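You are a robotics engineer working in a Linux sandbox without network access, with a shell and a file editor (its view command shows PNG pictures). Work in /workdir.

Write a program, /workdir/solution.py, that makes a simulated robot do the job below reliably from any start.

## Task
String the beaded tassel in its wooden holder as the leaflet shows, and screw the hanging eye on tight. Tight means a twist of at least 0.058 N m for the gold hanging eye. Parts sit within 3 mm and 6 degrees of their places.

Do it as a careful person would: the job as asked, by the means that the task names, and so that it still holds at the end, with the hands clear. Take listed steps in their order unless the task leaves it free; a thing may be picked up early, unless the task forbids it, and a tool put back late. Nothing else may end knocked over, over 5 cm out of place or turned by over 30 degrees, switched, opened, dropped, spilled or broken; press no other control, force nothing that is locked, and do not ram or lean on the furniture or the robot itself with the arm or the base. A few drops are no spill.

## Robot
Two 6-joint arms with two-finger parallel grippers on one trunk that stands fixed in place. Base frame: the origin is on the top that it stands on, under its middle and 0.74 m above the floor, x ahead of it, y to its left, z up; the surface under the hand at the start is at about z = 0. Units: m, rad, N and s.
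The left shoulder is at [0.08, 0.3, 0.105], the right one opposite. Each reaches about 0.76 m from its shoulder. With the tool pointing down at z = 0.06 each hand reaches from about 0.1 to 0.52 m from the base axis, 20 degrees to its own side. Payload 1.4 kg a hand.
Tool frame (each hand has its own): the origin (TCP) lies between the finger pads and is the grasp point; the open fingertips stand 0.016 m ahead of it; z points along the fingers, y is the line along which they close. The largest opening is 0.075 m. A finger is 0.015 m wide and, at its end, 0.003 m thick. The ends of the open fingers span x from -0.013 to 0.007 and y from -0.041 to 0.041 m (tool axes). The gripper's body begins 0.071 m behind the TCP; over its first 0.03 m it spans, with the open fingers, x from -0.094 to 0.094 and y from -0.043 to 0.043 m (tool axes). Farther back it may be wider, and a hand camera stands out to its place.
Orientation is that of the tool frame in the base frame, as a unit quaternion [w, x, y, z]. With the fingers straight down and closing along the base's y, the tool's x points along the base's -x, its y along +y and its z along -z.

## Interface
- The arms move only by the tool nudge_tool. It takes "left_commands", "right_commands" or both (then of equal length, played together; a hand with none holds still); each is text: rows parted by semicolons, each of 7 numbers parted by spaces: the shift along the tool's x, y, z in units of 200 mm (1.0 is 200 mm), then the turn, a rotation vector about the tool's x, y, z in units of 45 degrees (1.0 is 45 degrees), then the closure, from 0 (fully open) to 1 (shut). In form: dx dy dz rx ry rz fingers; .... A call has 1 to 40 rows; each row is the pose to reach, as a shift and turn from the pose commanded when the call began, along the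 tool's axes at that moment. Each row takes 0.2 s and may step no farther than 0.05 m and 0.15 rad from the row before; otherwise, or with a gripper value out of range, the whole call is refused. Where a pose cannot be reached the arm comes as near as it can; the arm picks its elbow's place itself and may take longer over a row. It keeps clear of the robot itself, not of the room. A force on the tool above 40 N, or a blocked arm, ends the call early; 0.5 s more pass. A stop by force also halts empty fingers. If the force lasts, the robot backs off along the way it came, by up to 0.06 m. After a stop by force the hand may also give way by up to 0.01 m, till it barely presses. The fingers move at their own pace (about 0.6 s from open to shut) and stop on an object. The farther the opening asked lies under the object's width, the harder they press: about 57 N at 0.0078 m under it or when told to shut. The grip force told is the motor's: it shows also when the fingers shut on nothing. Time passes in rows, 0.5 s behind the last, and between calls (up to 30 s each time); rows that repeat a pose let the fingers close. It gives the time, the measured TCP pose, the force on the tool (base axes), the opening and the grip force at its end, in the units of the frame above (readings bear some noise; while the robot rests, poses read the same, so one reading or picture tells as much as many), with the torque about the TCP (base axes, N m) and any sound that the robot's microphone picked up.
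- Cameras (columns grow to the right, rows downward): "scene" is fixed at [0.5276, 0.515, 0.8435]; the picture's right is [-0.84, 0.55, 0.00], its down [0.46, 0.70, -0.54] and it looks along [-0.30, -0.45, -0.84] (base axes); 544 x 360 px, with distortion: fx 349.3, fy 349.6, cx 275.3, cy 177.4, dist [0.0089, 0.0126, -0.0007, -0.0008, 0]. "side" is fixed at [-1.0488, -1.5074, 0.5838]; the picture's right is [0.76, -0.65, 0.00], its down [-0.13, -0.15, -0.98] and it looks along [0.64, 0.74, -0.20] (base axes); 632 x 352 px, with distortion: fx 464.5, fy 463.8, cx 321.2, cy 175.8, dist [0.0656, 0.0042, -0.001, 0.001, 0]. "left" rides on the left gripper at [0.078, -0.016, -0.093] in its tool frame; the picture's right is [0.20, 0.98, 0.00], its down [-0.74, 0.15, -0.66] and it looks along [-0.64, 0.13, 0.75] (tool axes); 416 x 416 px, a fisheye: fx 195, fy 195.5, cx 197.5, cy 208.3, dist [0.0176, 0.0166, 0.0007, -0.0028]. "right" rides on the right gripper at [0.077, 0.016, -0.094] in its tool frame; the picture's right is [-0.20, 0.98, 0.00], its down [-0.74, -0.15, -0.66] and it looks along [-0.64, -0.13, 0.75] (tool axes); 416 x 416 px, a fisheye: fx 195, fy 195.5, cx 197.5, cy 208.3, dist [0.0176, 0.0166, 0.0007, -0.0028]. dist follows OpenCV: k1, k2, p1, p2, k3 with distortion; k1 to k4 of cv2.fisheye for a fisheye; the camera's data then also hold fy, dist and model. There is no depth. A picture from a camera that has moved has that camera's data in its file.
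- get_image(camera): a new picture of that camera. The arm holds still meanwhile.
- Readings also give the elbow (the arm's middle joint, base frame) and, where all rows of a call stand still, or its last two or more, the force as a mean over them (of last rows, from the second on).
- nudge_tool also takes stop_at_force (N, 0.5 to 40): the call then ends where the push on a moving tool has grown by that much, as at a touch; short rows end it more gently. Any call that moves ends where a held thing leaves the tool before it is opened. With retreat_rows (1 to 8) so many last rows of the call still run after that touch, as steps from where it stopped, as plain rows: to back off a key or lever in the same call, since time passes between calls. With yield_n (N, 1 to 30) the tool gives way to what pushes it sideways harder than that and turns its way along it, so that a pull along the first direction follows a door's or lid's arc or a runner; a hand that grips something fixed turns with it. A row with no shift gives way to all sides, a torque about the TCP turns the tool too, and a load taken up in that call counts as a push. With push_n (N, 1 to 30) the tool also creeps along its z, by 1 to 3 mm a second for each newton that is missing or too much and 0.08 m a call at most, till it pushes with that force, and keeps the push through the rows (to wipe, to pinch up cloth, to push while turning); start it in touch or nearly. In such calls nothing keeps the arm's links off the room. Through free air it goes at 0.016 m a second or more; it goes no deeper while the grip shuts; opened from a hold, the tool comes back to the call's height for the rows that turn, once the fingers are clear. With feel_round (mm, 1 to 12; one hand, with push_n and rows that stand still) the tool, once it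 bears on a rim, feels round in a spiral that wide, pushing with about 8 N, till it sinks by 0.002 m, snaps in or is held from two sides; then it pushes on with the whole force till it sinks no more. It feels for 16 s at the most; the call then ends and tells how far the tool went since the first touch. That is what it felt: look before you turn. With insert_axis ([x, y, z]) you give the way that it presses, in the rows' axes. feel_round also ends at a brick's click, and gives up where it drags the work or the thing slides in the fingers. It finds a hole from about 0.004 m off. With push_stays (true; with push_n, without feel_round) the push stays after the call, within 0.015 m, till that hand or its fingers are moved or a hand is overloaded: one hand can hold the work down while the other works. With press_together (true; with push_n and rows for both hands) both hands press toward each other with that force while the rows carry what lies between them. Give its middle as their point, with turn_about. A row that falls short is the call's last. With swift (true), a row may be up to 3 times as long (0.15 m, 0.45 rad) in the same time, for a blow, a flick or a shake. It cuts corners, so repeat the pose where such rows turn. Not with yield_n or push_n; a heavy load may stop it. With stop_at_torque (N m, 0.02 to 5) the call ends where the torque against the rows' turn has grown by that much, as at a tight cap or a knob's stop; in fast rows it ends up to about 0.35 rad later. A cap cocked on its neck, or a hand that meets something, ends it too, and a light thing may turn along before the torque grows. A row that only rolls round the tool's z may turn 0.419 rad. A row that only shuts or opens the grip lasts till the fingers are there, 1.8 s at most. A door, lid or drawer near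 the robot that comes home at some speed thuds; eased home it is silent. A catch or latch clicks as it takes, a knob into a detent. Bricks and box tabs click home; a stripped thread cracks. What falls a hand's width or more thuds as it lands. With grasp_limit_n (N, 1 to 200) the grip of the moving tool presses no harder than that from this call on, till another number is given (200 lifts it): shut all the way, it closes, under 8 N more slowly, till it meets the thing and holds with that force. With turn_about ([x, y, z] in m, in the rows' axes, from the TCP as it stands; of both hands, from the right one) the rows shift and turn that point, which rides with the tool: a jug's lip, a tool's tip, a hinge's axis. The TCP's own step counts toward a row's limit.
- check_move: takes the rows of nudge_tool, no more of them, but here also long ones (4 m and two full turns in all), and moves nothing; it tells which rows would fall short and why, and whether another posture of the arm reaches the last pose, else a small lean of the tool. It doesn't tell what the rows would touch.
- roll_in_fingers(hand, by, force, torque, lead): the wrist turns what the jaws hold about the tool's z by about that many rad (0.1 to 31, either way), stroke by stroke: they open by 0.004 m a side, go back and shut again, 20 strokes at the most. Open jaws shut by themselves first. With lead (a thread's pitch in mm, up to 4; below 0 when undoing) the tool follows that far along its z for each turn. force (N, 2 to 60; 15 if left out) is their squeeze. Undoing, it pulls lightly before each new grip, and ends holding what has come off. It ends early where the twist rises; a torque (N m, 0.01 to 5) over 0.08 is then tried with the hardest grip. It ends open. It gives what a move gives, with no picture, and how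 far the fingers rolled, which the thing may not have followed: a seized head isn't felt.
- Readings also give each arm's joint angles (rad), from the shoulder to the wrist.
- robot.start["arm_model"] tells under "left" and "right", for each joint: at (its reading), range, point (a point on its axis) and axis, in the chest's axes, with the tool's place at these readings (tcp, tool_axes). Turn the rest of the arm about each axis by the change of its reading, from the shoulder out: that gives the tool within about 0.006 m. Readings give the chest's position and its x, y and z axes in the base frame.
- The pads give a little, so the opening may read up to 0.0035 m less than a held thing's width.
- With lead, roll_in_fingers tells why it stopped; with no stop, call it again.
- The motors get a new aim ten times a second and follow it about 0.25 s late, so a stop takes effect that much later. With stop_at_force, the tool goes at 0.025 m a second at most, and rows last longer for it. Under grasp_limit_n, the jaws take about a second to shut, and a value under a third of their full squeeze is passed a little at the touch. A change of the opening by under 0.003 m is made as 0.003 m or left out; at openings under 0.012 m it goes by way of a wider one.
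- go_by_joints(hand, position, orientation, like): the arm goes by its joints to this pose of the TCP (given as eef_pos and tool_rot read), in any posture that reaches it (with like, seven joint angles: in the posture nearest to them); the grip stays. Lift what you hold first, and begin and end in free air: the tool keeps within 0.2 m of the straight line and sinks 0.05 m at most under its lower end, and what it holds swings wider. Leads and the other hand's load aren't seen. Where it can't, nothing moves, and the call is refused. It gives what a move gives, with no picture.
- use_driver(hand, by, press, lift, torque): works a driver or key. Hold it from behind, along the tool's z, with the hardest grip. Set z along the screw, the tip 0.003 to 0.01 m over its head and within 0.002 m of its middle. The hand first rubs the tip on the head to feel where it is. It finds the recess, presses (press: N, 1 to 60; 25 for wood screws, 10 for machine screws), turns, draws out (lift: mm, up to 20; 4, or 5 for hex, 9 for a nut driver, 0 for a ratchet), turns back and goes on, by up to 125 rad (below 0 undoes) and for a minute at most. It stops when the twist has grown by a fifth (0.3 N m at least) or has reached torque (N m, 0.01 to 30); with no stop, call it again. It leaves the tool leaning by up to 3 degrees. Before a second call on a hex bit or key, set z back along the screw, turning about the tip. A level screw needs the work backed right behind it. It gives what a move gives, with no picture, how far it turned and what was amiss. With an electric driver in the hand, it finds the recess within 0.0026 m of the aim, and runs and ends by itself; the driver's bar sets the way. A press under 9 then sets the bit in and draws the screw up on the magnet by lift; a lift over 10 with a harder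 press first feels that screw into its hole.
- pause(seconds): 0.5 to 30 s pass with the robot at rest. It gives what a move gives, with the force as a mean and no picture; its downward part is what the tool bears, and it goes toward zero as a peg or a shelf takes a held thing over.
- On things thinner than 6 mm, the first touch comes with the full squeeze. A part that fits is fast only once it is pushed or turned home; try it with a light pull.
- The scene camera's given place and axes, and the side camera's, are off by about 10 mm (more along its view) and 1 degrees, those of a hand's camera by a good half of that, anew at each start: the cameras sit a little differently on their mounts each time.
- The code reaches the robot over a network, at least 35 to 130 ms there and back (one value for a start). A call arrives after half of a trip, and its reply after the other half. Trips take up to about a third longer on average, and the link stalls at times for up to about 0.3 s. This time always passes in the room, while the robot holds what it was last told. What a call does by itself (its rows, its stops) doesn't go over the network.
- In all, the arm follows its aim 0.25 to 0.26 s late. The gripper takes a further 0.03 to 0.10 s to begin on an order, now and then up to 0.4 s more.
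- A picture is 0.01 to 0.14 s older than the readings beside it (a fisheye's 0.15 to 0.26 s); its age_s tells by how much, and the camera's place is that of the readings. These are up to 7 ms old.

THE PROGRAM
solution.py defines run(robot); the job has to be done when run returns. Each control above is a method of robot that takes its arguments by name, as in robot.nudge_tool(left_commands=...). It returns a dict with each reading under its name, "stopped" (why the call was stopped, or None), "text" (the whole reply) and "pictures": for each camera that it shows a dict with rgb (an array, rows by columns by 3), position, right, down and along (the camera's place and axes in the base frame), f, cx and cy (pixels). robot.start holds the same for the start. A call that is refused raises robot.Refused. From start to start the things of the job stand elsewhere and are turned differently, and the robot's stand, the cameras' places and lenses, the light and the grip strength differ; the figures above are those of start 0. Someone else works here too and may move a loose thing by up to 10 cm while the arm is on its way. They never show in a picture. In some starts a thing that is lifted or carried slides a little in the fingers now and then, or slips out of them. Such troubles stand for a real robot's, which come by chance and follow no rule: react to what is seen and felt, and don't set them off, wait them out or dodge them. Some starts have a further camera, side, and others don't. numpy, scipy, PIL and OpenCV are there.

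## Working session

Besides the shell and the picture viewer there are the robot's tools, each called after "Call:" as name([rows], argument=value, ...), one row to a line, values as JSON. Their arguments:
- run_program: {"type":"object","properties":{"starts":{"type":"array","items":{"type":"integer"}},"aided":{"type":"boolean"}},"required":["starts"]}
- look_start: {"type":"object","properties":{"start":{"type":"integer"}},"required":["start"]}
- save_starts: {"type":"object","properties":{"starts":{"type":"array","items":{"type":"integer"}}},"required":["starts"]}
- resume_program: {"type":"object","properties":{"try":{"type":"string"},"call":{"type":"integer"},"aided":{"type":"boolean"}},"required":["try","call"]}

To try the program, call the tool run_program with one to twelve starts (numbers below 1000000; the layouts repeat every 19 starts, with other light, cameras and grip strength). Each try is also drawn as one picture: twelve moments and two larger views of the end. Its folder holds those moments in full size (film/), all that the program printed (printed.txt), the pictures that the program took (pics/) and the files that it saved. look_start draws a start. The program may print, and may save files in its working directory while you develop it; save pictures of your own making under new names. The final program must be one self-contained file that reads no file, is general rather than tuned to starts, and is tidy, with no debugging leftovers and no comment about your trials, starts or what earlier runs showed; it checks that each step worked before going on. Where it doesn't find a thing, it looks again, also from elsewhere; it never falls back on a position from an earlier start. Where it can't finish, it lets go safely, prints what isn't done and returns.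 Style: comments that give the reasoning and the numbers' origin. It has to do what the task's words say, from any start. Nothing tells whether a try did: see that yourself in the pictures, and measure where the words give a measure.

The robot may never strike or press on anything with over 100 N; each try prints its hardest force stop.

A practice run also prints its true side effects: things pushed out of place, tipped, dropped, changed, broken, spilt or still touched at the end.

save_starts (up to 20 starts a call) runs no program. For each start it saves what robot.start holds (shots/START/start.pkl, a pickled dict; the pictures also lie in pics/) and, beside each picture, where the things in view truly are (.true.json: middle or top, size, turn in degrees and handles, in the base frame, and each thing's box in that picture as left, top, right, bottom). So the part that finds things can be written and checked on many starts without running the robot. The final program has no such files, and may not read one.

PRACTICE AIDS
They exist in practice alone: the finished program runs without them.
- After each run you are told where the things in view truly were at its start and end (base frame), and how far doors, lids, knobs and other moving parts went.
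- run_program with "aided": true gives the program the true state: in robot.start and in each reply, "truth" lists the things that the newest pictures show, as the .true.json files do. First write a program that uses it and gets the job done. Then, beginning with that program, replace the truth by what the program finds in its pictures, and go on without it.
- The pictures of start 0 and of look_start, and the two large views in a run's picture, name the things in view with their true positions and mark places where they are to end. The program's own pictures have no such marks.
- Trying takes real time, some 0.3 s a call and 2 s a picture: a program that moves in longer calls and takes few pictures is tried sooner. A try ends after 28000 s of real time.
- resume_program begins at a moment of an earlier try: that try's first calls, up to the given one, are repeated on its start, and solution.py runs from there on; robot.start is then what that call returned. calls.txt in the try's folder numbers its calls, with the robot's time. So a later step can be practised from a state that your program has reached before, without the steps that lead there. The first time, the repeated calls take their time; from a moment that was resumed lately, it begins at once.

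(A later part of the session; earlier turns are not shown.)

View /workdir/v/scenes0.png

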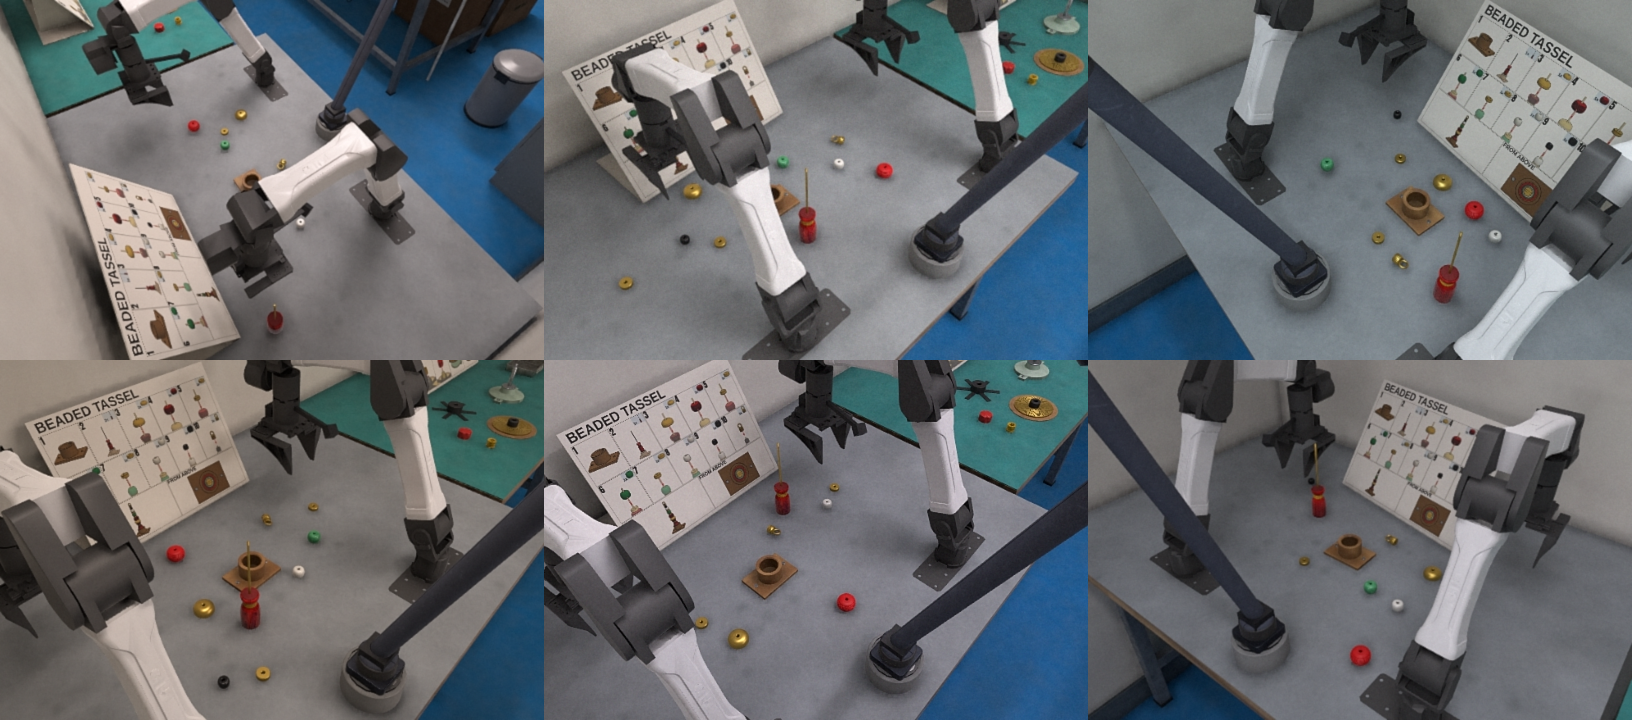

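View /workdir/v/scenes6.png

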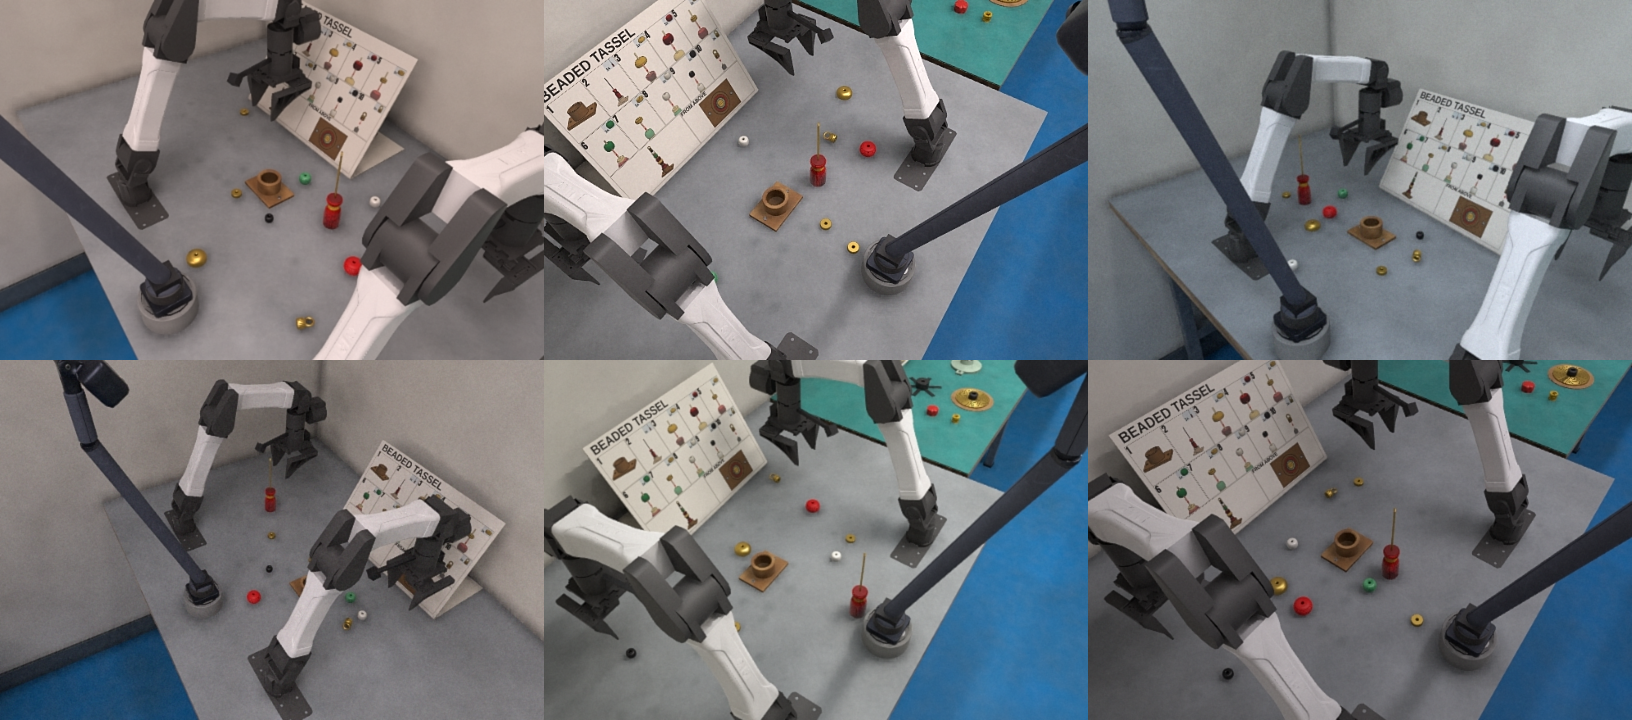

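View /workdir/v/scenes12.png

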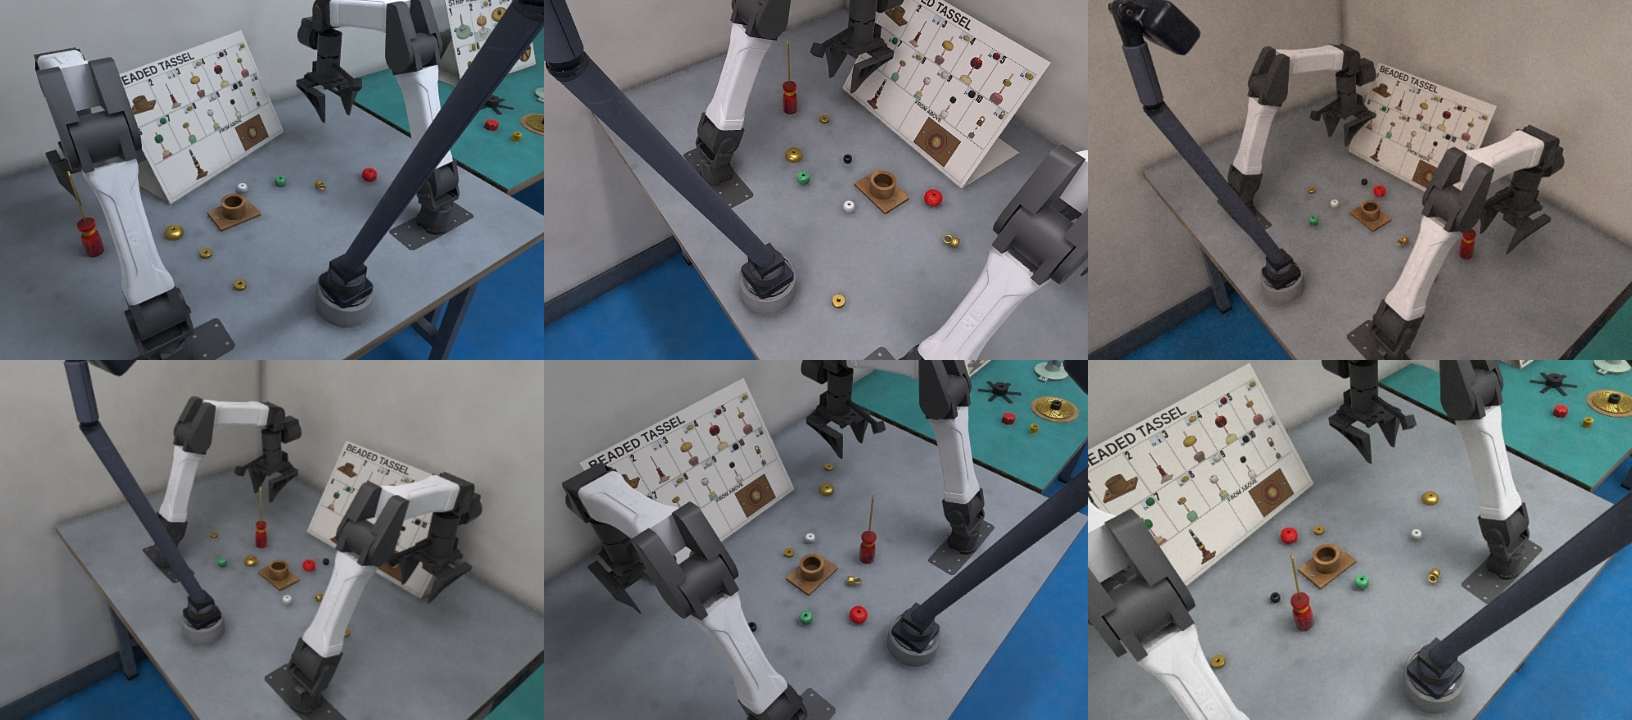

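Call:
look_start(start=7)

```text
time: 0.0
left_eef_pos: [0.397, 0.2936, 0.1095]
left_tool_rot: [-0.005, -0.004, 1.0, -0.007]
left_force: [0.4, -0.7, -0.1]
left_torque: [0.02, -0.02, -0.01]
left_finger_gap: 0.0749
left_finger_force: 0.1
left_joint angles: [0.01, 0.435, 0.0, 1.358, 1.36, 1.557, 0.019]
left_elbow: [0.191, 0.2991, 0.3439]
right_eef_pos: [0.3993, -0.2938, 0.1208]
right_tool_rot: [-0.009, 0.003, 1.0, 0.007]
right_force: [-0.4, 0.8, 0.0]
right_torque: [0.0, -0.02, 0.0]
right_finger_gap: 0.0749
right_finger_force: 0.1
right_joint angles: [0.009, 0.454, 0.0, 1.286, 1.419, 1.557, 0.014]
right_elbow: [0.1958, -0.2991, 0.342]
chest position: [0.0002, 0.0, 0.105]
chest axes: [[1.0, 0.0, 0.0], [0.0, 1.0, 0.0], [0.0, 0.0, 1.0]]
pictures: runs/002_start7/pics/000_scene.png, runs/002_start7/pics/000_right.png, runs/002_start7/pics/000_left.png, runs/002_start7/pics/000_side.png
```

```bash
cd /workdir; python3 -c "
from PIL import Image
i=Image.open('shots/7/pics/000_scene.png').crop((0,0,230,200)).resize((1380,1200),Image.BICUBIC).rotate(-35,Image.BICUBIC); i.save('v/a.png')
"
```

```text
(no output)
```

View /workdir/v/a.png

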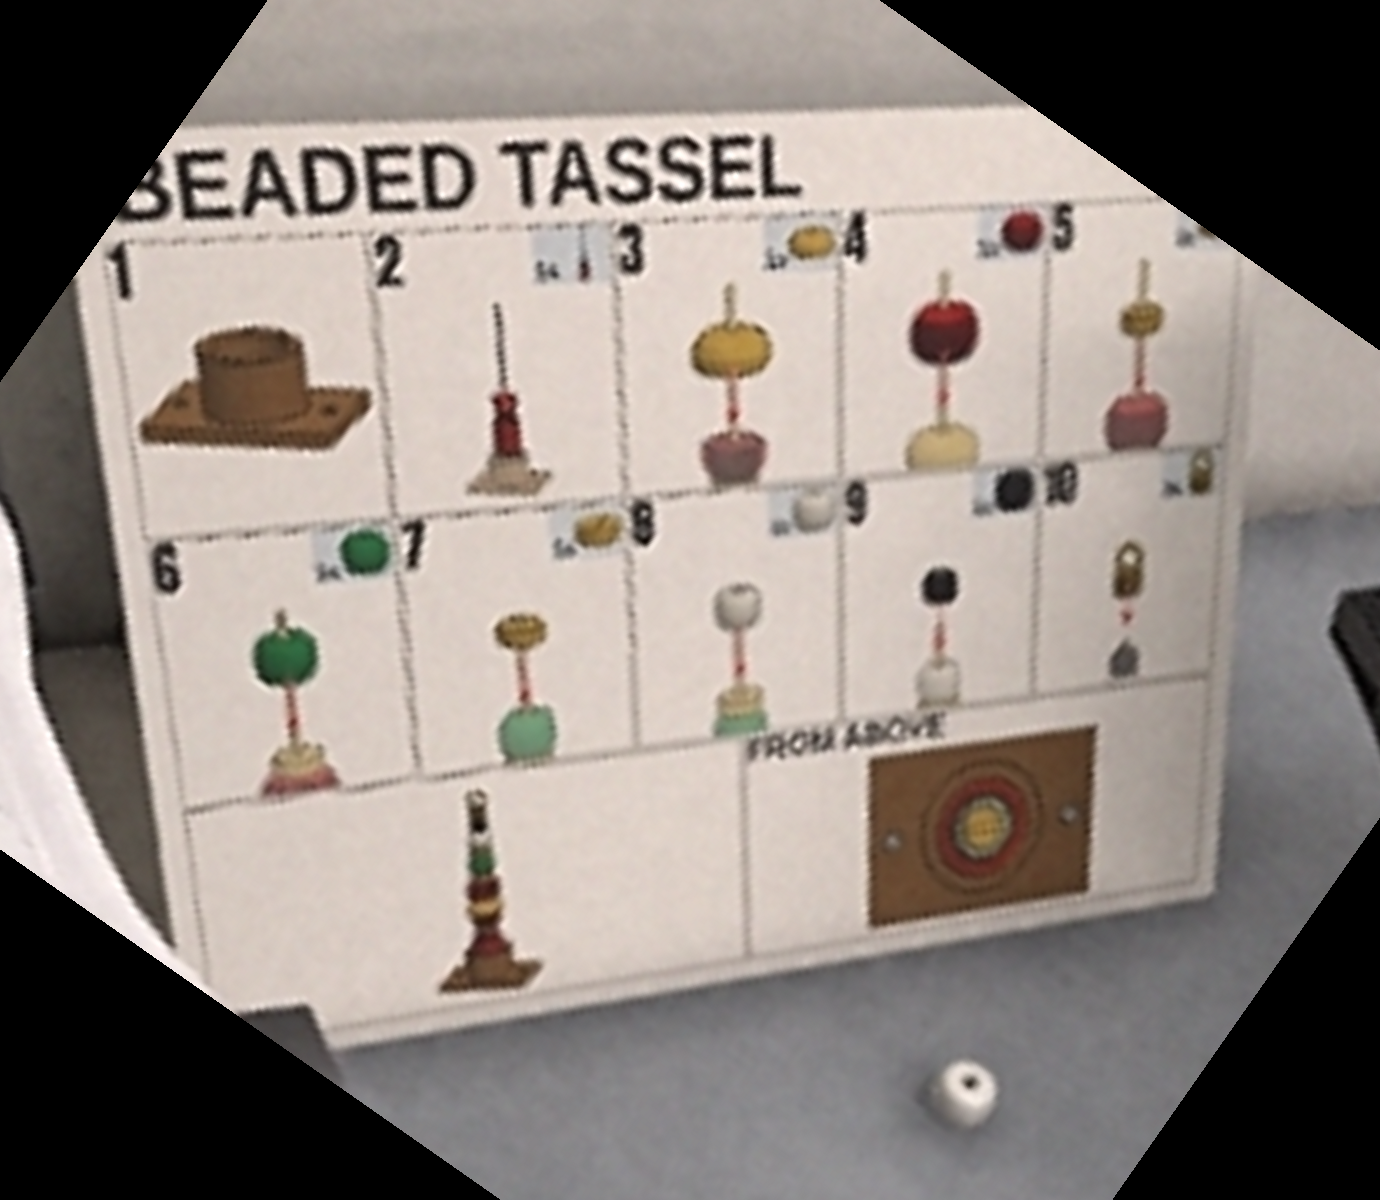

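View /workdir/runs/002_start7/pics/000_scene.png

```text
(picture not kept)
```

```bash
cd /workdir; python3 -c "
from PIL import Image
import glob
W=Image.new('RGB',(416*4,416*3))
for k,s in enumerate([1,2,3,4,5,6]):
    for j,c in enumerate(['right','left']):
        W.paste(Image.open(f'shots/{s}/pics/000_{c}.png'),(416*((2*k+j)%4),416*((2*k+j)//4)))
W.save('v/a.png')
"; python3 -c "
import pickle,numpy as np
np.set_printoptions(precision=4,suppress=True)
for s in range(19):
    d=pickle.load(open(f'/workdir/shots/{s}/start.pkl','rb'))
    print(s,d['left_eef_pos'],d['right_eef_pos'],d['chest position'],list(d['pictures']))
    for c in ['scene','left','right']:
        p=d['pictures'][c]; print('    ',c,p['position'],p['along'],p['f'],p['fy'],p['cx'],p['cy'],p['dist'],p['rgb'].shape)
"
```

```text
0 [0.3984, 0.2927, 0.1132] [0.3995, -0.2952, 0.1213] [0.0001, -0.0001, 0.1049] ['scene', 'right', 'left', 'side']
     scene [0.5276 0.515  0.8435] [-0.2954 -0.4531 -0.8411] 349.3 349.6 275.3 177.4 [ 0.0089  0.0126 -0.0007 -0.0008  0.    ] (360, 544, 3)
     left [0.3212 0.2766 0.2066] [ 0.638   0.1262 -0.7596] 195.0 195.5 197.5 208.3 [ 0.0176  0.0166  0.0007 -0.0028] (416, 416, 3)
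     right [ 0.3245 -0.2813  0.2168] [ 0.6347 -0.1119 -0.7647] 195.0 195.5 197.5 208.3 [ 0.0176  0.0166  0.0007 -0.0028] (416, 416, 3)
1 [0.3983, 0.2934, 0.1122] [0.3989, -0.2929, 0.121] [-0.0001, 0.0, 0.1051] ['scene', 'right', 'left', 'side']
     scene [-0.2298  0.5289  0.7759] [ 0.5093 -0.4867 -0.7097] 483.7 484.1 275.3 177.4 [ 0.0089  0.0126 -0.0007 -0.0008  0.    ] (360, 544, 3)
     left [0.3222 0.2777 0.2059] [ 0.6372  0.1274 -0.7601] 195.0 195.5 197.5 208.3 [ 0.0176  0.0166  0.0007 -0.0028] (416, 416, 3)
     right [ 0.3226 -0.2767  0.2164] [ 0.6303 -0.126  -0.7661] 195.0 195.5 197.5 208.3 [ 0.0176  0.0166  0.0007 -0.0028] (416, 416, 3)
2 [0.3979, 0.2939, 0.1165] [0.3978, -0.2941, 0.1276] [-0.0001, -0.0001, 0.1049] ['scene', 'right', 'left', 'side']
     scene [-0.1765 -0.3896  0.792 ] [ 0.4034  0.5148 -0.7565] 483.7 484.1 275.3 177.4 [ 0.0089  0.0126 -0.0007 -0.0008  0.    ] (360, 544, 3)
     left [0.3217 0.2777 0.2101] [ 0.6325  0.1293 -0.7637] 195.0 195.5 197.5 208.3 [ 0.0176  0.0166  0.0007 -0.0028] (416, 416, 3)
     right [ 0.3209 -0.2777  0.2221] [ 0.6426 -0.1239 -0.7561] 195.0 195.5 197.5 208.3 [ 0.0176  0.0166  0.0007 -0.0028] (416, 416, 3)
3 [0.3973, 0.2937, 0.1132] [0.398, -0.2934, 0.1214] [-0.0, 0.0002, 0.1049] ['scene', 'right', 'left', 'side']
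     scene [-0.1779  0.4354  0.6935] [ 0.4963 -0.561  -0.6625] 483.7 484.1 275.3 177.4 [ 0.0089  0.0126 -0.0007 -0.0008  0.    ] (360, 544, 3)
     left [0.3207 0.2795 0.207 ] [ 0.6352  0.1259 -0.762 ] 195.0 195.5 197.5 208.3 [ 0.0176  0.0166  0.0007 -0.0028] (416, 416, 3)
     right [ 0.3222 -0.279   0.2171] [ 0.6276 -0.1279 -0.768 ] 195.0 195.5 197.5 208.3 [ 0.0176  0.0166  0.0007 -0.0028] (416, 416, 3)
4 [0.3955, 0.2927, 0.1161] [0.3984, -0.2934, 0.1218] [-0.0, -0.0001, 0.105] ['scene', 'right', 'left', 'side']
     scene [-0.1654  0.3908  0.8071] [ 0.4493 -0.5011 -0.7396] 473.8 474.2 275.3 177.4 [ 0.0089  0.0126 -0.0007 -0.0008  0.    ] (360, 544, 3)
     left [0.3203 0.278  0.2108] [ 0.6294  0.1266 -0.7668] 195.0 195.5 197.5 208.3 [ 0.0176  0.0166  0.0007 -0.0028] (416, 416, 3)
     right [ 0.3215 -0.2784  0.2173] [ 0.6311 -0.1258 -0.7655] 195.0 195.5 197.5 208.3 [ 0.0176  0.0166  0.0007 -0.0028] (416, 416, 3)
5 [0.3976, 0.2929, 0.1123] [0.3981, -0.2935, 0.1208] [0.0, 0.0001, 0.1052] ['scene', 'right', 'left', 'side']
     scene [-0.3494 -0.4944  0.6906] [ 0.6429  0.4948 -0.5847] 483.7 484.1 275.3 177.4 [ 0.0089  0.0126 -0.0007 -0.0008  0.    ] (360, 544, 3)
     left [0.3219 0.2777 0.206 ] [ 0.6358  0.1241 -0.7619] 195.0 195.5 197.5 208.3 [ 0.0176  0.0166  0.0007 -0.0028] (416, 416, 3)
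     right [ 0.3222 -0.2767  0.2166] [ 0.6267 -0.1286 -0.7686] 195.0 195.5 197.5 208.3 [ 0.0176  0.0166  0.0007 -0.0028] (416, 416, 3)
6 [0.3979, 0.2933, 0.114] [0.3973, -0.2943, 0.122] [0.0002, -0.0, 0.1048] ['scene', 'right', 'left', 'side']
     scene [-0.1186 -0.468   0.7325] [ 0.4268  0.595  -0.681 ] 448.1 448.5 275.3 177.4 [ 0.0089  0.0126 -0.0007 -0.0008  0.    ] (360, 544, 3)
     left [0.3223 0.2788 0.2067] [ 0.6365  0.1295 -0.7603] 195.0 195.5 197.5 208.3 [ 0.0176  0.0166  0.0007 -0.0028] (416, 416, 3)
     right [ 0.326  -0.2807  0.2117] [ 0.6285 -0.128  -0.7672] 195.0 195.5 197.5 208.3 [ 0.0176  0.0166  0.0007 -0.0028] (416, 416, 3)
7 [0.397, 0.2936, 0.1095] [0.3993, -0.2938, 0.1208] [0.0002, 0.0, 0.105] ['scene', 'right', 'left', 'side']
     scene [-0.0768  0.3851  0.8931] [ 0.2998 -0.4722 -0.829 ] 483.7 484.1 275.3 177.4 [ 0.0089  0.0126 -0.0007 -0.0008  0.    ] (360, 544, 3)
     left [0.3201 0.2779 0.2035] [ 0.6333  0.1293 -0.763 ] 195.0 195.5 197.5 208.3 [ 0.0176  0.0166  0.0007 -0.0028] (416, 416, 3)
     right [ 0.3244 -0.2789  0.2162] [ 0.6284 -0.1259 -0.7675] 195.0 195.5 197.5 208.3 [ 0.0176  0.0166  0.0007 -0.0028] (416, 416, 3)
8 [0.3992, 0.2934, 0.1127] [0.3994, -0.2935, 0.1217] [-0.0001, 0.0001, 0.105] ['scene', 'right', 'left', 'side']
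     scene [-0.3171 -0.4998  0.6239] [ 0.6049  0.6496 -0.4605] 454.2 454.6 275.3 177.4 [ 0.0089  0.0126 -0.0007 -0.0008  0.    ] (360, 544, 3)
     left [0.323  0.2787 0.2062] [ 0.6382  0.1267 -0.7594] 195.0 195.5 197.5 208.3 [ 0.0176  0.0166  0.0007 -0.0028] (416, 416, 3)
     right [ 0.323  -0.2786  0.2159] [ 0.6314 -0.1271 -0.7649] 195.0 195.5 197.5 208.3 [ 0.0176  0.0166  0.0007 -0.0028] (416, 416, 3)
9 [0.3992, 0.2985, 0.1116] [0.3983, -0.2942, 0.1231] [-0.0, 0.0, 0.1051] ['scene', 'right', 'left', 'side']
     scene [-0.2315 -0.7909  1.0227] [ 0.3642  0.6391 -0.6774] 483.7 484.1 275.3 177.4 [ 0.0089  0.0126 -0.0007 -0.0008  0.    ] (360, 544, 3)
     left [0.3238 0.2846 0.206 ] [ 0.6335  0.1138 -0.7653] 195.0 195.5 197.5 208.3 [ 0.0176  0.0166  0.0007 -0.0028] (416, 416, 3)
     right [ 0.3206 -0.2776  0.2173] [ 0.6316 -0.1307 -0.7642] 195.0 195.5 197.5 208.3 [ 0.0176  0.0166  0.0007 -0.0028] (416, 416, 3)
10 [0.3977, 0.2933, 0.1151] [0.3979, -0.2933, 0.1228] [-0.0001, 0.0001, 0.1049] ['scene', 'right', 'left', 'side']
     scene [-0.158   0.5001  0.8766] [ 0.3658 -0.5658 -0.7389] 483.7 484.1 275.3 177.4 [ 0.0089  0.0126 -0.0007 -0.0008  0.    ] (360, 544, 3)
     left [0.3203 0.2785 0.2085] [ 0.6344  0.1283 -0.7623] 195.0 195.5 197.5 208.3 [ 0.0176  0.0166  0.0007 -0.0028] (416, 416, 3)
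     right [ 0.3226 -0.2793  0.2181] [ 0.6295 -0.1288 -0.7662] 195.0 195.5 197.5 208.3 [ 0.0176  0.0166  0.0007 -0.0028] (416, 416, 3)
11 [0.3977, 0.2927, 0.1052] [0.3992, -0.2947, 0.1215] [0.0001, -0.0001, 0.105] ['scene', 'right', 'left', 'side']
     scene [-0.0855  0.4381  0.8026] [ 0.3703 -0.5203 -0.7695] 463.6 464.0 275.3 177.4 [ 0.0089  0.0126 -0.0007 -0.0008  0.    ] (360, 544, 3)
     left [0.3211 0.2764 0.1992] [ 0.6335  0.1289 -0.7629] 195.0 195.5 197.5 208.3 [ 0.0176  0.0166  0.0007 -0.0028] (416, 416, 3)
     right [ 0.324  -0.278   0.2165] [ 0.6307 -0.1282 -0.7655] 195.0 195.5 197.5 208.3 [ 0.0176  0.0166  0.0007 -0.0028] (416, 416, 3)
12 [0.3979, 0.2969, 0.1131] [0.3979, -0.2931, 0.1212] [-0.0, -0.0, 0.1049] ['scene', 'right', 'left', 'side']
     scene [-0.3696  0.375   0.6557] [ 0.6788 -0.4444 -0.5845] 438.5 438.9 275.3 177.4 [ 0.0089  0.0126 -0.0007 -0.0008  0.    ] (360, 544, 3)
     left [0.3209 0.2841 0.2069] [ 0.6369  0.1126 -0.7627] 195.0 195.5 197.5 208.3 [ 0.0176  0.0166  0.0007 -0.0028] (416, 416, 3)
     right [ 0.3215 -0.2795  0.217 ] [ 0.6256 -0.1248 -0.7701] 195.0 195.5 197.5 208.3 [ 0.0176  0.0166  0.0007 -0.0028] (416, 416, 3)
13 [0.3975, 0.2938, 0.1131] [0.3972, -0.2937, 0.1212] [0.0, 0.0001, 0.1049] ['scene', 'right', 'left', 'side']
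     scene [-0.1887 -0.3892  0.7767] [ 0.4076  0.536  -0.7393] 483.7 484.1 275.3 177.4 [ 0.0089  0.0126 -0.0007 -0.0008  0.    ] (360, 544, 3)
     left [0.3217 0.2782 0.207 ] [ 0.635   0.1266 -0.7621] 195.0 195.5 197.5 208.3 [ 0.0176  0.0166  0.0007 -0.0028] (416, 416, 3)
     right [ 0.3214 -0.2773  0.2172] [ 0.6268 -0.1265 -0.7689] 195.0 195.5 197.5 208.3 [ 0.0176  0.0166  0.0007 -0.0028] (416, 416, 3)
14 [0.3977, 0.2927, 0.1135] [0.3991, -0.2939, 0.1212] [0.0, 0.0, 0.1051] ['scene', 'right', 'left', 'side']
     scene [-0.3518 -0.7219  0.934 ] [ 0.5135  0.5874 -0.6255] 483.7 484.1 275.3 177.4 [ 0.0089  0.0126 -0.0007 -0.0008  0.    ] (360, 544, 3)
     left [0.3205 0.2778 0.2075] [ 0.635   0.1267 -0.7621] 195.0 195.5 197.5 208.3 [ 0.0176  0.0166  0.0007 -0.0028] (416, 416, 3)
     right [ 0.3239 -0.2792  0.2166] [ 0.6289 -0.127  -0.767 ] 195.0 195.5 197.5 208.3 [ 0.0176  0.0166  0.0007 -0.0028] (416, 416, 3)
15 [0.3975, 0.2934, 0.1135] [0.3979, -0.2944, 0.1217] [0.0, -0.0, 0.105] ['scene', 'right', 'left', 'side']
     scene [-0.3815 -0.7592  0.8213] [ 0.5079  0.6572 -0.5568] 483.7 484.1 275.3 177.4 [ 0.0089  0.0126 -0.0007 -0.0008  0.    ] (360, 544, 3)
     left [0.3208 0.2792 0.2073] [ 0.636   0.1233 -0.7618] 195.0 195.5 197.5 208.3 [ 0.0176  0.0166  0.0007 -0.0028] (416, 416, 3)
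     right [ 0.322  -0.2813  0.2172] [ 0.6302 -0.1176 -0.7675] 195.0 195.5 197.5 208.3 [ 0.0176  0.0166  0.0007 -0.0028] (416, 416, 3)
16 [0.3981, 0.2934, 0.1154] [0.3975, -0.2936, 0.123] [0.0001, -0.0001, 0.105] ['scene', 'right', 'left', 'side']
     scene [-0.186   0.4706  0.8615] [ 0.4394 -0.5079 -0.7409] 483.7 484.1 275.3 177.4 [ 0.0089  0.0126 -0.0007 -0.0008  0.    ] (360, 544, 3)
     left [0.3205 0.2782 0.2093] [ 0.6377  0.1241 -0.7602] 195.0 195.5 197.5 208.3 [ 0.0176  0.0166  0.0007 -0.0028] (416, 416, 3)
     right [ 0.3228 -0.2795  0.2184] [ 0.6311 -0.1248 -0.7656] 195.0 195.5 197.5 208.3 [ 0.0176  0.0166  0.0007 -0.0028] (416, 416, 3)
17 [0.3975, 0.2937, 0.1123] [0.3987, -0.294, 0.1213] [0.0001, 0.0, 0.1051] ['scene', 'right', 'left', 'side']
     scene [-0.1798  0.3376  0.768 ] [ 0.4798 -0.4774 -0.7361] 483.7 484.1 275.3 177.4 [ 0.0089  0.0126 -0.0007 -0.0008  0.    ] (360, 544, 3)
     left [0.3212 0.279  0.2066] [ 0.6323  0.1289 -0.7639] 195.0 195.5 197.5 208.3 [ 0.0176  0.0166  0.0007 -0.0028] (416, 416, 3)
     right [ 0.3221 -0.2798  0.2171] [ 0.6285 -0.1268 -0.7674] 195.0 195.5 197.5 208.3 [ 0.0176  0.0166  0.0007 -0.0028] (416, 416, 3)
18 [0.398, 0.2934, 0.1124] [0.3983, -0.2934, 0.1207] [0.0001, -0.0001, 0.1049] ['scene', 'right', 'left', 'side']
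     scene [-0.2571  0.5726  1.1193] [ 0.4173 -0.4499 -0.7896] 483.7 484.1 275.3 177.4 [ 0.0089  0.0126 -0.0007 -0.0008  0.    ] (360, 544, 3)
     left [0.3212 0.2774 0.2061] [ 0.6378  0.1297 -0.7592] 195.0 195.5 197.5 208.3 [ 0.0176  0.0166  0.0007 -0.0028] (416, 416, 3)
     right [ 0.3235 -0.2778  0.2162] [ 0.6274 -0.1276 -0.7682] 195.0 195.5 197.5 208.3 [ 0.0176  0.0166  0.0007 -0.0028] (416, 416, 3)
```

View /workdir/v/a.png

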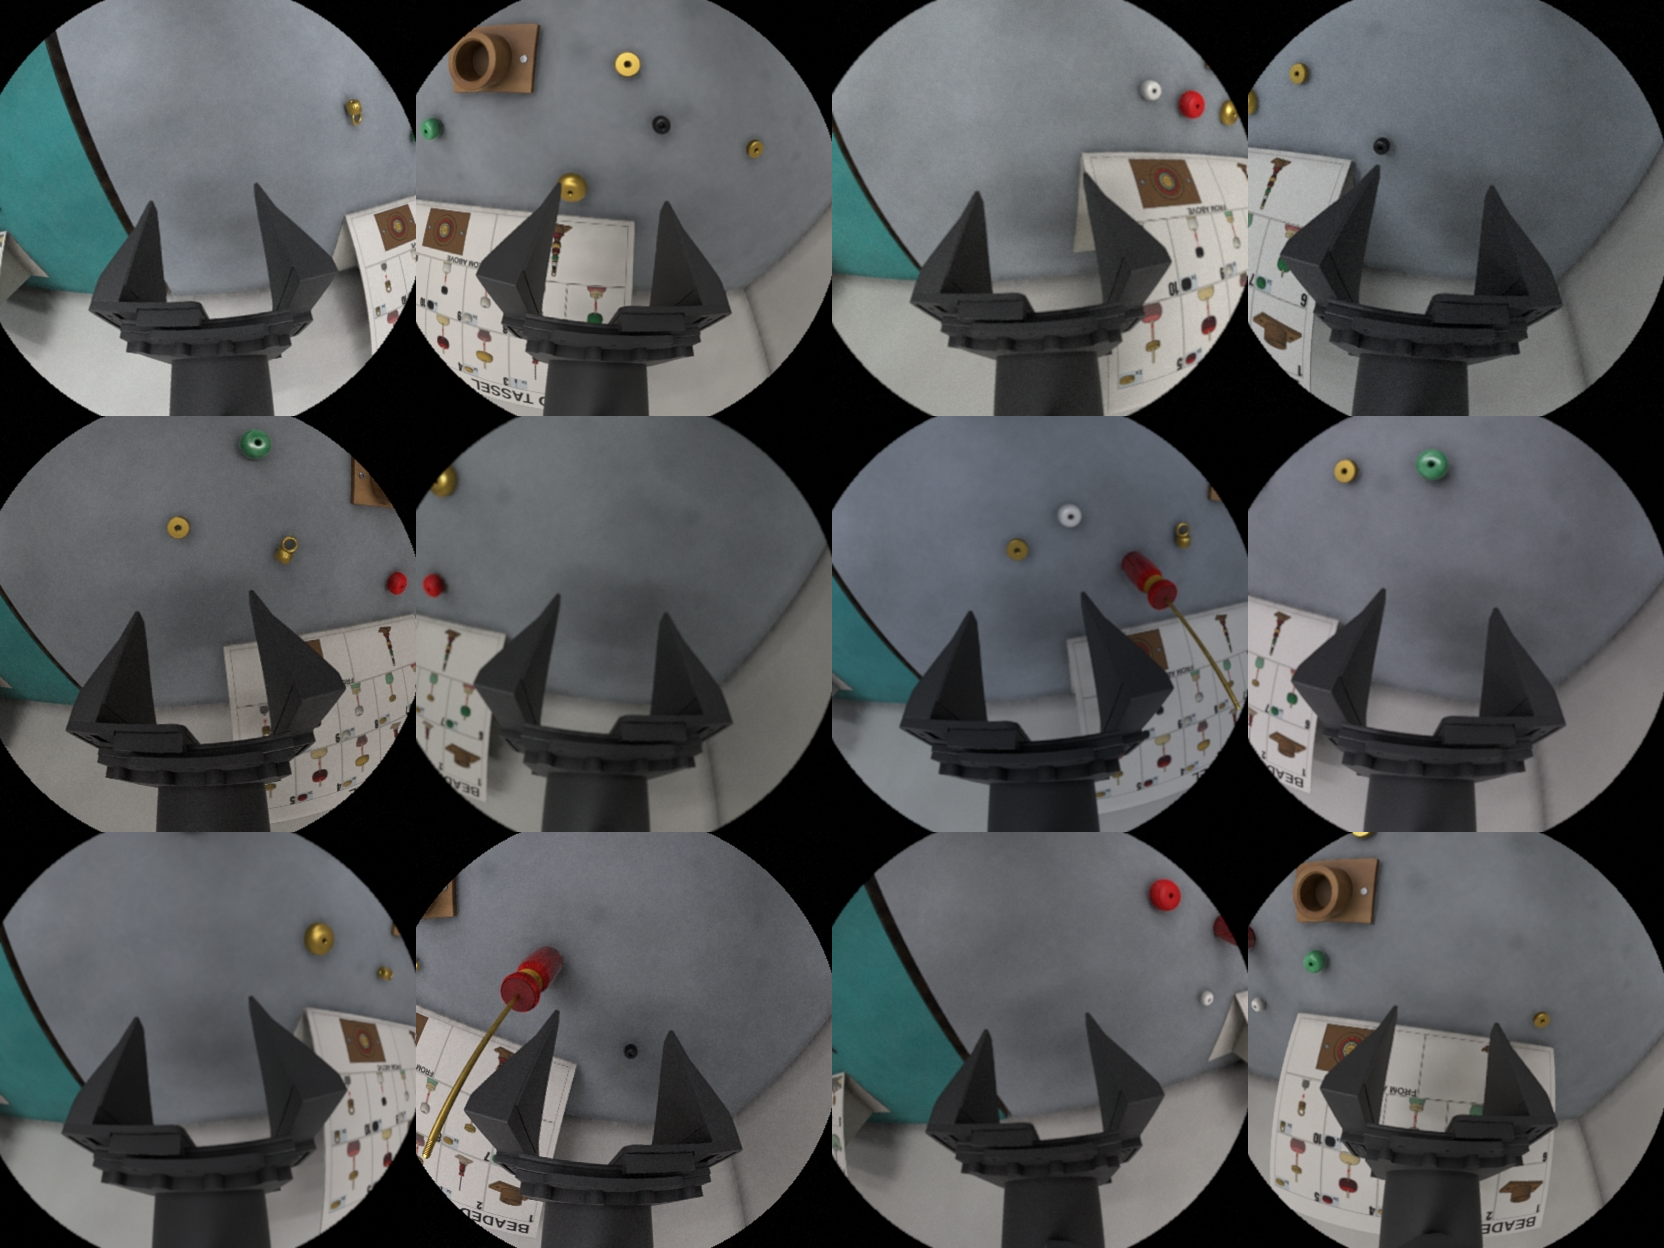

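```bash
mkdir -p /workdir/dev; cd /workdir/dev; cat > kin.py <<'EOF'
import math
import numpy as np
import cv2
from scipy.spatial.transform import Rotation
from scipy.optimize import least_squares

UP = np.array([0.0, 0.0, 1.0])


def unit(v):
    v = np.asarray(v, float)
    return v / np.linalg.norm(v, axis=-1, keepdims=True)


def turn(vector):
    return Rotation.from_rotvec(np.asarray(vector, float)).as_matrix()


def turn_vector(matrix):
    return Rotation.from_matrix(matrix).as_rotvec()


def wrap(angle):
    return (angle + math.pi) % (2 * math.pi) - math.pi


def tool_axes(heading, lean):
    """Fingers down, leaned by `lean` so that they point toward `heading`; the jaws close level."""
    down = np.diag([-1.0, 1.0, -1.0])
    return turn(UP * heading) @ turn([0, -lean, 0]) @ down


class Kinematics:
    def __init__(self, model, chest):
        self.at = np.array(model["at"])
        self.range = np.array(model["range"])
        self.point = np.array(model["point"]) + chest
        self.axis = np.array(model["axis"])
        self.tcp = np.array(model["tcp"]) + chest
        self.axes = np.array(model["tool_axes"]).T
        p = self.point
        self.base = p[0]
        self.side = np.sign(self.axis[0][2])
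        self.offset = np.hypot(*(p[1] - p[0])[:2])
        self.height = p[1][2]
        self.upper = np.linalg.norm(p[3] - p[1])
        self.fore = np.linalg.norm(p[4] - p[3])
        self.crank = self.at[1] + self.at[3] - math.acos((p[4] - p[3])[2] / self.fore)
        self.hand = (self.tcp - p[5]) @ self.axes[:, 2]
        self.link = np.linalg.norm(self.tcp - self.hand * self.axes[:, 2] - p[4])

    def forward(self, q):
        R, t = np.eye(3), np.zeros(3)
        for k in (0, 1, 3, 4, 5, 6):
            Rk = turn(unit(self.axis[k]) * (q[k] - self.at[k]))
            t = t + R @ (self.point[k] - Rk @ self.point[k])
            R = R @ Rk
        return R @ self.tcp + t, R @ self.axes

    def inverse(self, p, R):
        w = p - self.hand * R[:, 2] - self.base
        yaw = math.atan2(w[1], w[0])
        L = turn(-UP * yaw) @ R
        z = L[:, 2]
        pitch = math.atan2(z[0], z[2]) % (2 * math.pi)
        swing = math.asin(np.clip(z[1], -1, 1))
        r = math.hypot(w[0], w[1]) - self.offset - self.link * math.sin(pitch)
        h = w[2] + self.base[2] - self.height - self.link * math.cos(pitch)
        c = (r * r + h * h - self.upper ** 2 - self.fore ** 2) / (2 * self.upper * self.fore)
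        if abs(c) > 1:
            return None
        bend = math.acos(c)
        q2 = math.atan2(r, h) - math.atan2(self.fore * math.sin(bend), self.upper + self.fore * c)
        q4 = bend + self.crank
        x0 = np.array([math.cos(pitch), 0, -math.sin(pitch)])
        roll = math.atan2(np.cross(x0, L[:, 0]) @ z, x0 @ L[:, 0])
        return np.array([self.side * yaw, q2, 0, q4, pitch - q2 - q4, math.pi / 2 - self.side * swing, self.side * roll])

    def slack(self, p, R):
        q = self.inverse(p, R)
        if q is None:
            return -1.0
        s = np.minimum(q - self.range[:, 0], self.range[:, 1] - q)
        s[2] = q[3] - self.crank - 0.3
        return s.min()
EOF
cat > t_kin.py <<'EOF'
from kin import *
import pickle
np.set_printoptions(precision=4,suppress=True,linewidth=150)
d=pickle.load(open('../shots/3/start.pkl','rb'))
rng=np.random.default_rng(0)
for h in ('left','right'):
    K=Kinematics(d['arm_model'][h],np.array(d['chest position']))
    print(K.offset,K.height,K.upper,K.fore,K.crank,K.hand,K.link)
    for i in range(3):
        q=K.at+rng.uniform(-.4,.4,7); q[2]=0
        p,R=K.forward(q); print(q,K.inverse(p,R)-q)
K=Kinematics(d['arm_model']['left'],np.array(d['chest position']))
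for z in (0.01,0.1,0.2,0.22,0.24,0.28):
  for r in (0.12,0.2,0.25,0.3,0.35,0.4,0.45,0.5,0.55,0.6):
    ok=[a for a in range(-60,120,1) if K.slack(np.array([0.06+r,0.3,z]),tool_axes(0,np.radians(a)))>0.0]
    print(z,r,(ok[0],ok[-1]) if ok else None,end=' | ')
  print()
EOF
python3 t_kin.py
```

```text
0.020000999975001255 0.1049 0.2640032954339775 0.2522605597393298 0.24026866366208122 0.16638419999999998 0.0860545499383097
[0.1186 0.252  0.     0.9536 1.6245 1.886  0.1008] [ 0.0152 -0.199   0.      0.2513 -0.0476  0.0047  0.0153]
[ 0.1927  0.4711  0.      1.5931  0.9761  1.8417 -0.3576] [-0.0425 -0.1719  0.      0.193  -0.0328 -0.0045 -0.0438]
[ 0.1928  0.1767  0.      1.3736  1.2137  1.4939 -0.3618] [-0.052  -0.1669  0.      0.2037 -0.0326 -0.019  -0.0485]
0.020000999975001255 0.1049 0.26406008785880536 0.25227909148401495 0.23980614968950986 0.16631156000000002 0.08607008520591769
[-0.2901  0.5873  0.      1.3795  1.3292  1.9541  0.4035] [ 0.0441 -0.1558  0.      0.1898 -0.0167 -0.0072  0.0467]
[0.1589 0.5712 0.     1.1983 1.1303 1.7335 0.0391] [ 0.0044 -0.1937  0.      0.2823 -0.0879  0.001   0.0042]
[-0.1413  0.4395  0.      1.6344  1.3085  1.6135 -0.1237] [-0.0171 -0.1671  0.      0.1383  0.0281  0.0041 -0.0167]
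0.01 0.12 (-59, 32) | 0.01 0.2 (-44, 44) | 0.01 0.25 (-37, 48) | 0.01 0.3 (-30, 55) | 0.01 0.35 (-23, 70) | 0.01 0.4 (-16, 74) | 0.01 0.45 (-9, 78) | 0.01 0.5 (-1, 83) | 0.01 0.55 (10, 88) | 0.01 0.6 (21, 95) | 
0.1 0.12 (-12, 43) | 0.1 0.2 (-18, 59) | 0.1 0.25 (-16, 69) | 0.1 0.3 (-13, 71) | 0.1 0.35 (-9, 82) | 0.1 0.4 (-4, 87) | 0.1 0.45 (1, 89) | 0.1 0.5 (8, 93) | 0.1 0.55 (18, 97) | 0.1 0.6 (28, 103) | 
0.2 0.12 (28, 46) | 0.2 0.2 (12, 74) | 0.2 0.25 (8, 92) | 0.2 0.3 (8, 93) | 0.2 0.35 (9, 102) | 0.2 0.4 (12, 102) | 0.2 0.45 (16, 103) | 0.2 0.5 (22, 105) | 0.2 0.55 (31, 109) | 0.2 0.6 (40, 114) | 
0.22 0.12 (33, 46) | 0.22 0.2 (17, 78) | 0.22 0.25 (13, 97) | 0.22 0.3 (12, 98) | 0.22 0.35 (13, 105) | 0.22 0.4 (15, 105) | 0.22 0.45 (19, 106) | 0.22 0.5 (25, 108) | 0.22 0.55 (34, 111) | 0.22 0.6 (43, 116) | 
0.24 0.12 (37, 46) | 0.24 0.2 (22, 81) | 0.24 0.25 (17, 101) | 0.24 0.3 (16, 103) | 0.24 0.35 (16, 109) | 0.24 0.4 (18, 108) | 0.24 0.45 (22, 109) | 0.24 0.5 (28, 110) | 0.24 0.55 (37, 114) | 0.24 0.6 (45, 119) | 
0.28 0.12 (44, 45) | 0.28 0.2 (30, 90) | 0.28 0.25 (26, 110) | 0.28 0.3 (24, 115) | 0.28 0.35 (24, 115) | 0.28 0.4 (25, 114) | 0.28 0.45 (29, 114) | 0.28 0.5 (35, 116) | 0.28 0.55 (43, 119) | 0.28 0.6 (51, 119) | 
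```

```bash
cd /workdir/dev; python3 - <<'EOF'
s=open('kin.py').read()
s=s.replace("""        self.hand = (self.tcp - p[5]) @ self.axes[:, 2]
        self.link = np.linalg.norm(self.tcp - self.hand * self.axes[:, 2] - p[4])
""","""        wrist = p[6] + self.axis[6] * ((p[5] - p[6]) @ self.axis[6])
        self.hand = (self.tcp - wrist) @ self.axes
        self.link = np.linalg.norm(wrist - p[4])
""").replace("w = p - self.hand * R[:, 2] - self.base","w = p - R @ self.hand - self.base")
open('kin.py','w').write(s)
EOF
python3 t_kin.py
```

```text
0.020000999975001255 0.1049 0.2640032954339775 0.2522605597393298 0.24026866366208122 [0.044  0.     0.1664] 0.07394900357847037
[0.1186 0.252  0.     0.9536 1.6245 1.886  0.1008] [-0.     -0.0002  0.      0.0002 -0.      0.      0.0001]
[ 0.1927  0.4711  0.      1.5931  0.9761  1.8417 -0.3576] [-0.     -0.0002  0.      0.0002 -0.      0.      0.0001]
[ 0.1928  0.1767  0.      1.3736  1.2137  1.4939 -0.3618] [-0.     -0.0002  0.      0.0001  0.      0.      0.    ]
0.020000999975001255 0.1049 0.26406008785880536 0.25227909148401495 0.23980614968950986 [ 0.0439 -0.      0.1663] 0.07397769916145087
[-0.2901  0.5873  0.      1.3795  1.3292  1.9541  0.4035] [ 0.0002 -0.0005  0.      0.0006 -0.0002 -0.      0.0001]
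[0.1589 0.5712 0.     1.1983 1.1303 1.7335 0.0391] [ 0.0002 -0.0005  0.      0.0008 -0.0003  0.      0.0001]
[-0.1413  0.4395  0.      1.6344  1.3085  1.6135 -0.1237] [ 0.0002 -0.0005  0.      0.0006 -0.0001 -0.      0.0001]
0.01 0.12 (-60, 43) | 0.01 0.2 (-49, 53) | 0.01 0.25 (-39, 58) | 0.01 0.3 (-30, 67) | 0.01 0.35 (-22, 78) | 0.01 0.4 (-13, 81) | 0.01 0.45 (-3, 84) | 0.01 0.5 (9, 89) | 0.01 0.55 (21, 93) | 0.01 0.6 (32, 99) | 
0.1 0.12 (-31, 59) | 0.1 0.2 (-25, 71) | 0.1 0.25 (-20, 78) | 0.1 0.3 (-14, 82) | 0.1 0.35 (-8, 93) | 0.1 0.4 (-1, 94) | 0.1 0.45 (6, 96) | 0.1 0.5 (18, 99) | 0.1 0.55 (28, 102) | 0.1 0.6 (39, 107) | 
0.2 0.12 (17, 58) | 0.2 0.2 (7, 86) | 0.2 0.25 (6, 103) | 0.2 0.3 (7, 104) | 0.2 0.35 (11, 110) | 0.2 0.4 (15, 109) | 0.2 0.45 (22, 109) | 0.2 0.5 (31, 111) | 0.2 0.55 (41, 114) | 0.2 0.6 (50, 118) | 
0.22 0.12 (24, 58) | 0.22 0.2 (13, 90) | 0.22 0.25 (11, 107) | 0.22 0.3 (12, 109) | 0.22 0.35 (15, 113) | 0.22 0.4 (19, 112) | 0.22 0.45 (25, 112) | 0.22 0.5 (35, 114) | 0.22 0.55 (44, 116) | 0.22 0.6 (53, 119) | 
0.24 0.12 (29, 58) | 0.24 0.2 (18, 94) | 0.24 0.25 (16, 112) | 0.24 0.3 (16, 115) | 0.24 0.35 (19, 116) | 0.24 0.4 (22, 115) | 0.24 0.45 (29, 115) | 0.24 0.5 (38, 116) | 0.24 0.55 (47, 119) | 0.24 0.6 (56, 119) | 
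0.28 0.12 (39, 58) | 0.28 0.2 (28, 103) | 0.28 0.25 (25, 119) | 0.28 0.3 (25, 119) | 0.28 0.35 (26, 119) | 0.28 0.4 (30, 119) | 0.28 0.45 (37, 119) | 0.28 0.5 (45, 119) | 0.28 0.55 (53, 119) | 0.28 0.6 (62, 119) | 
```

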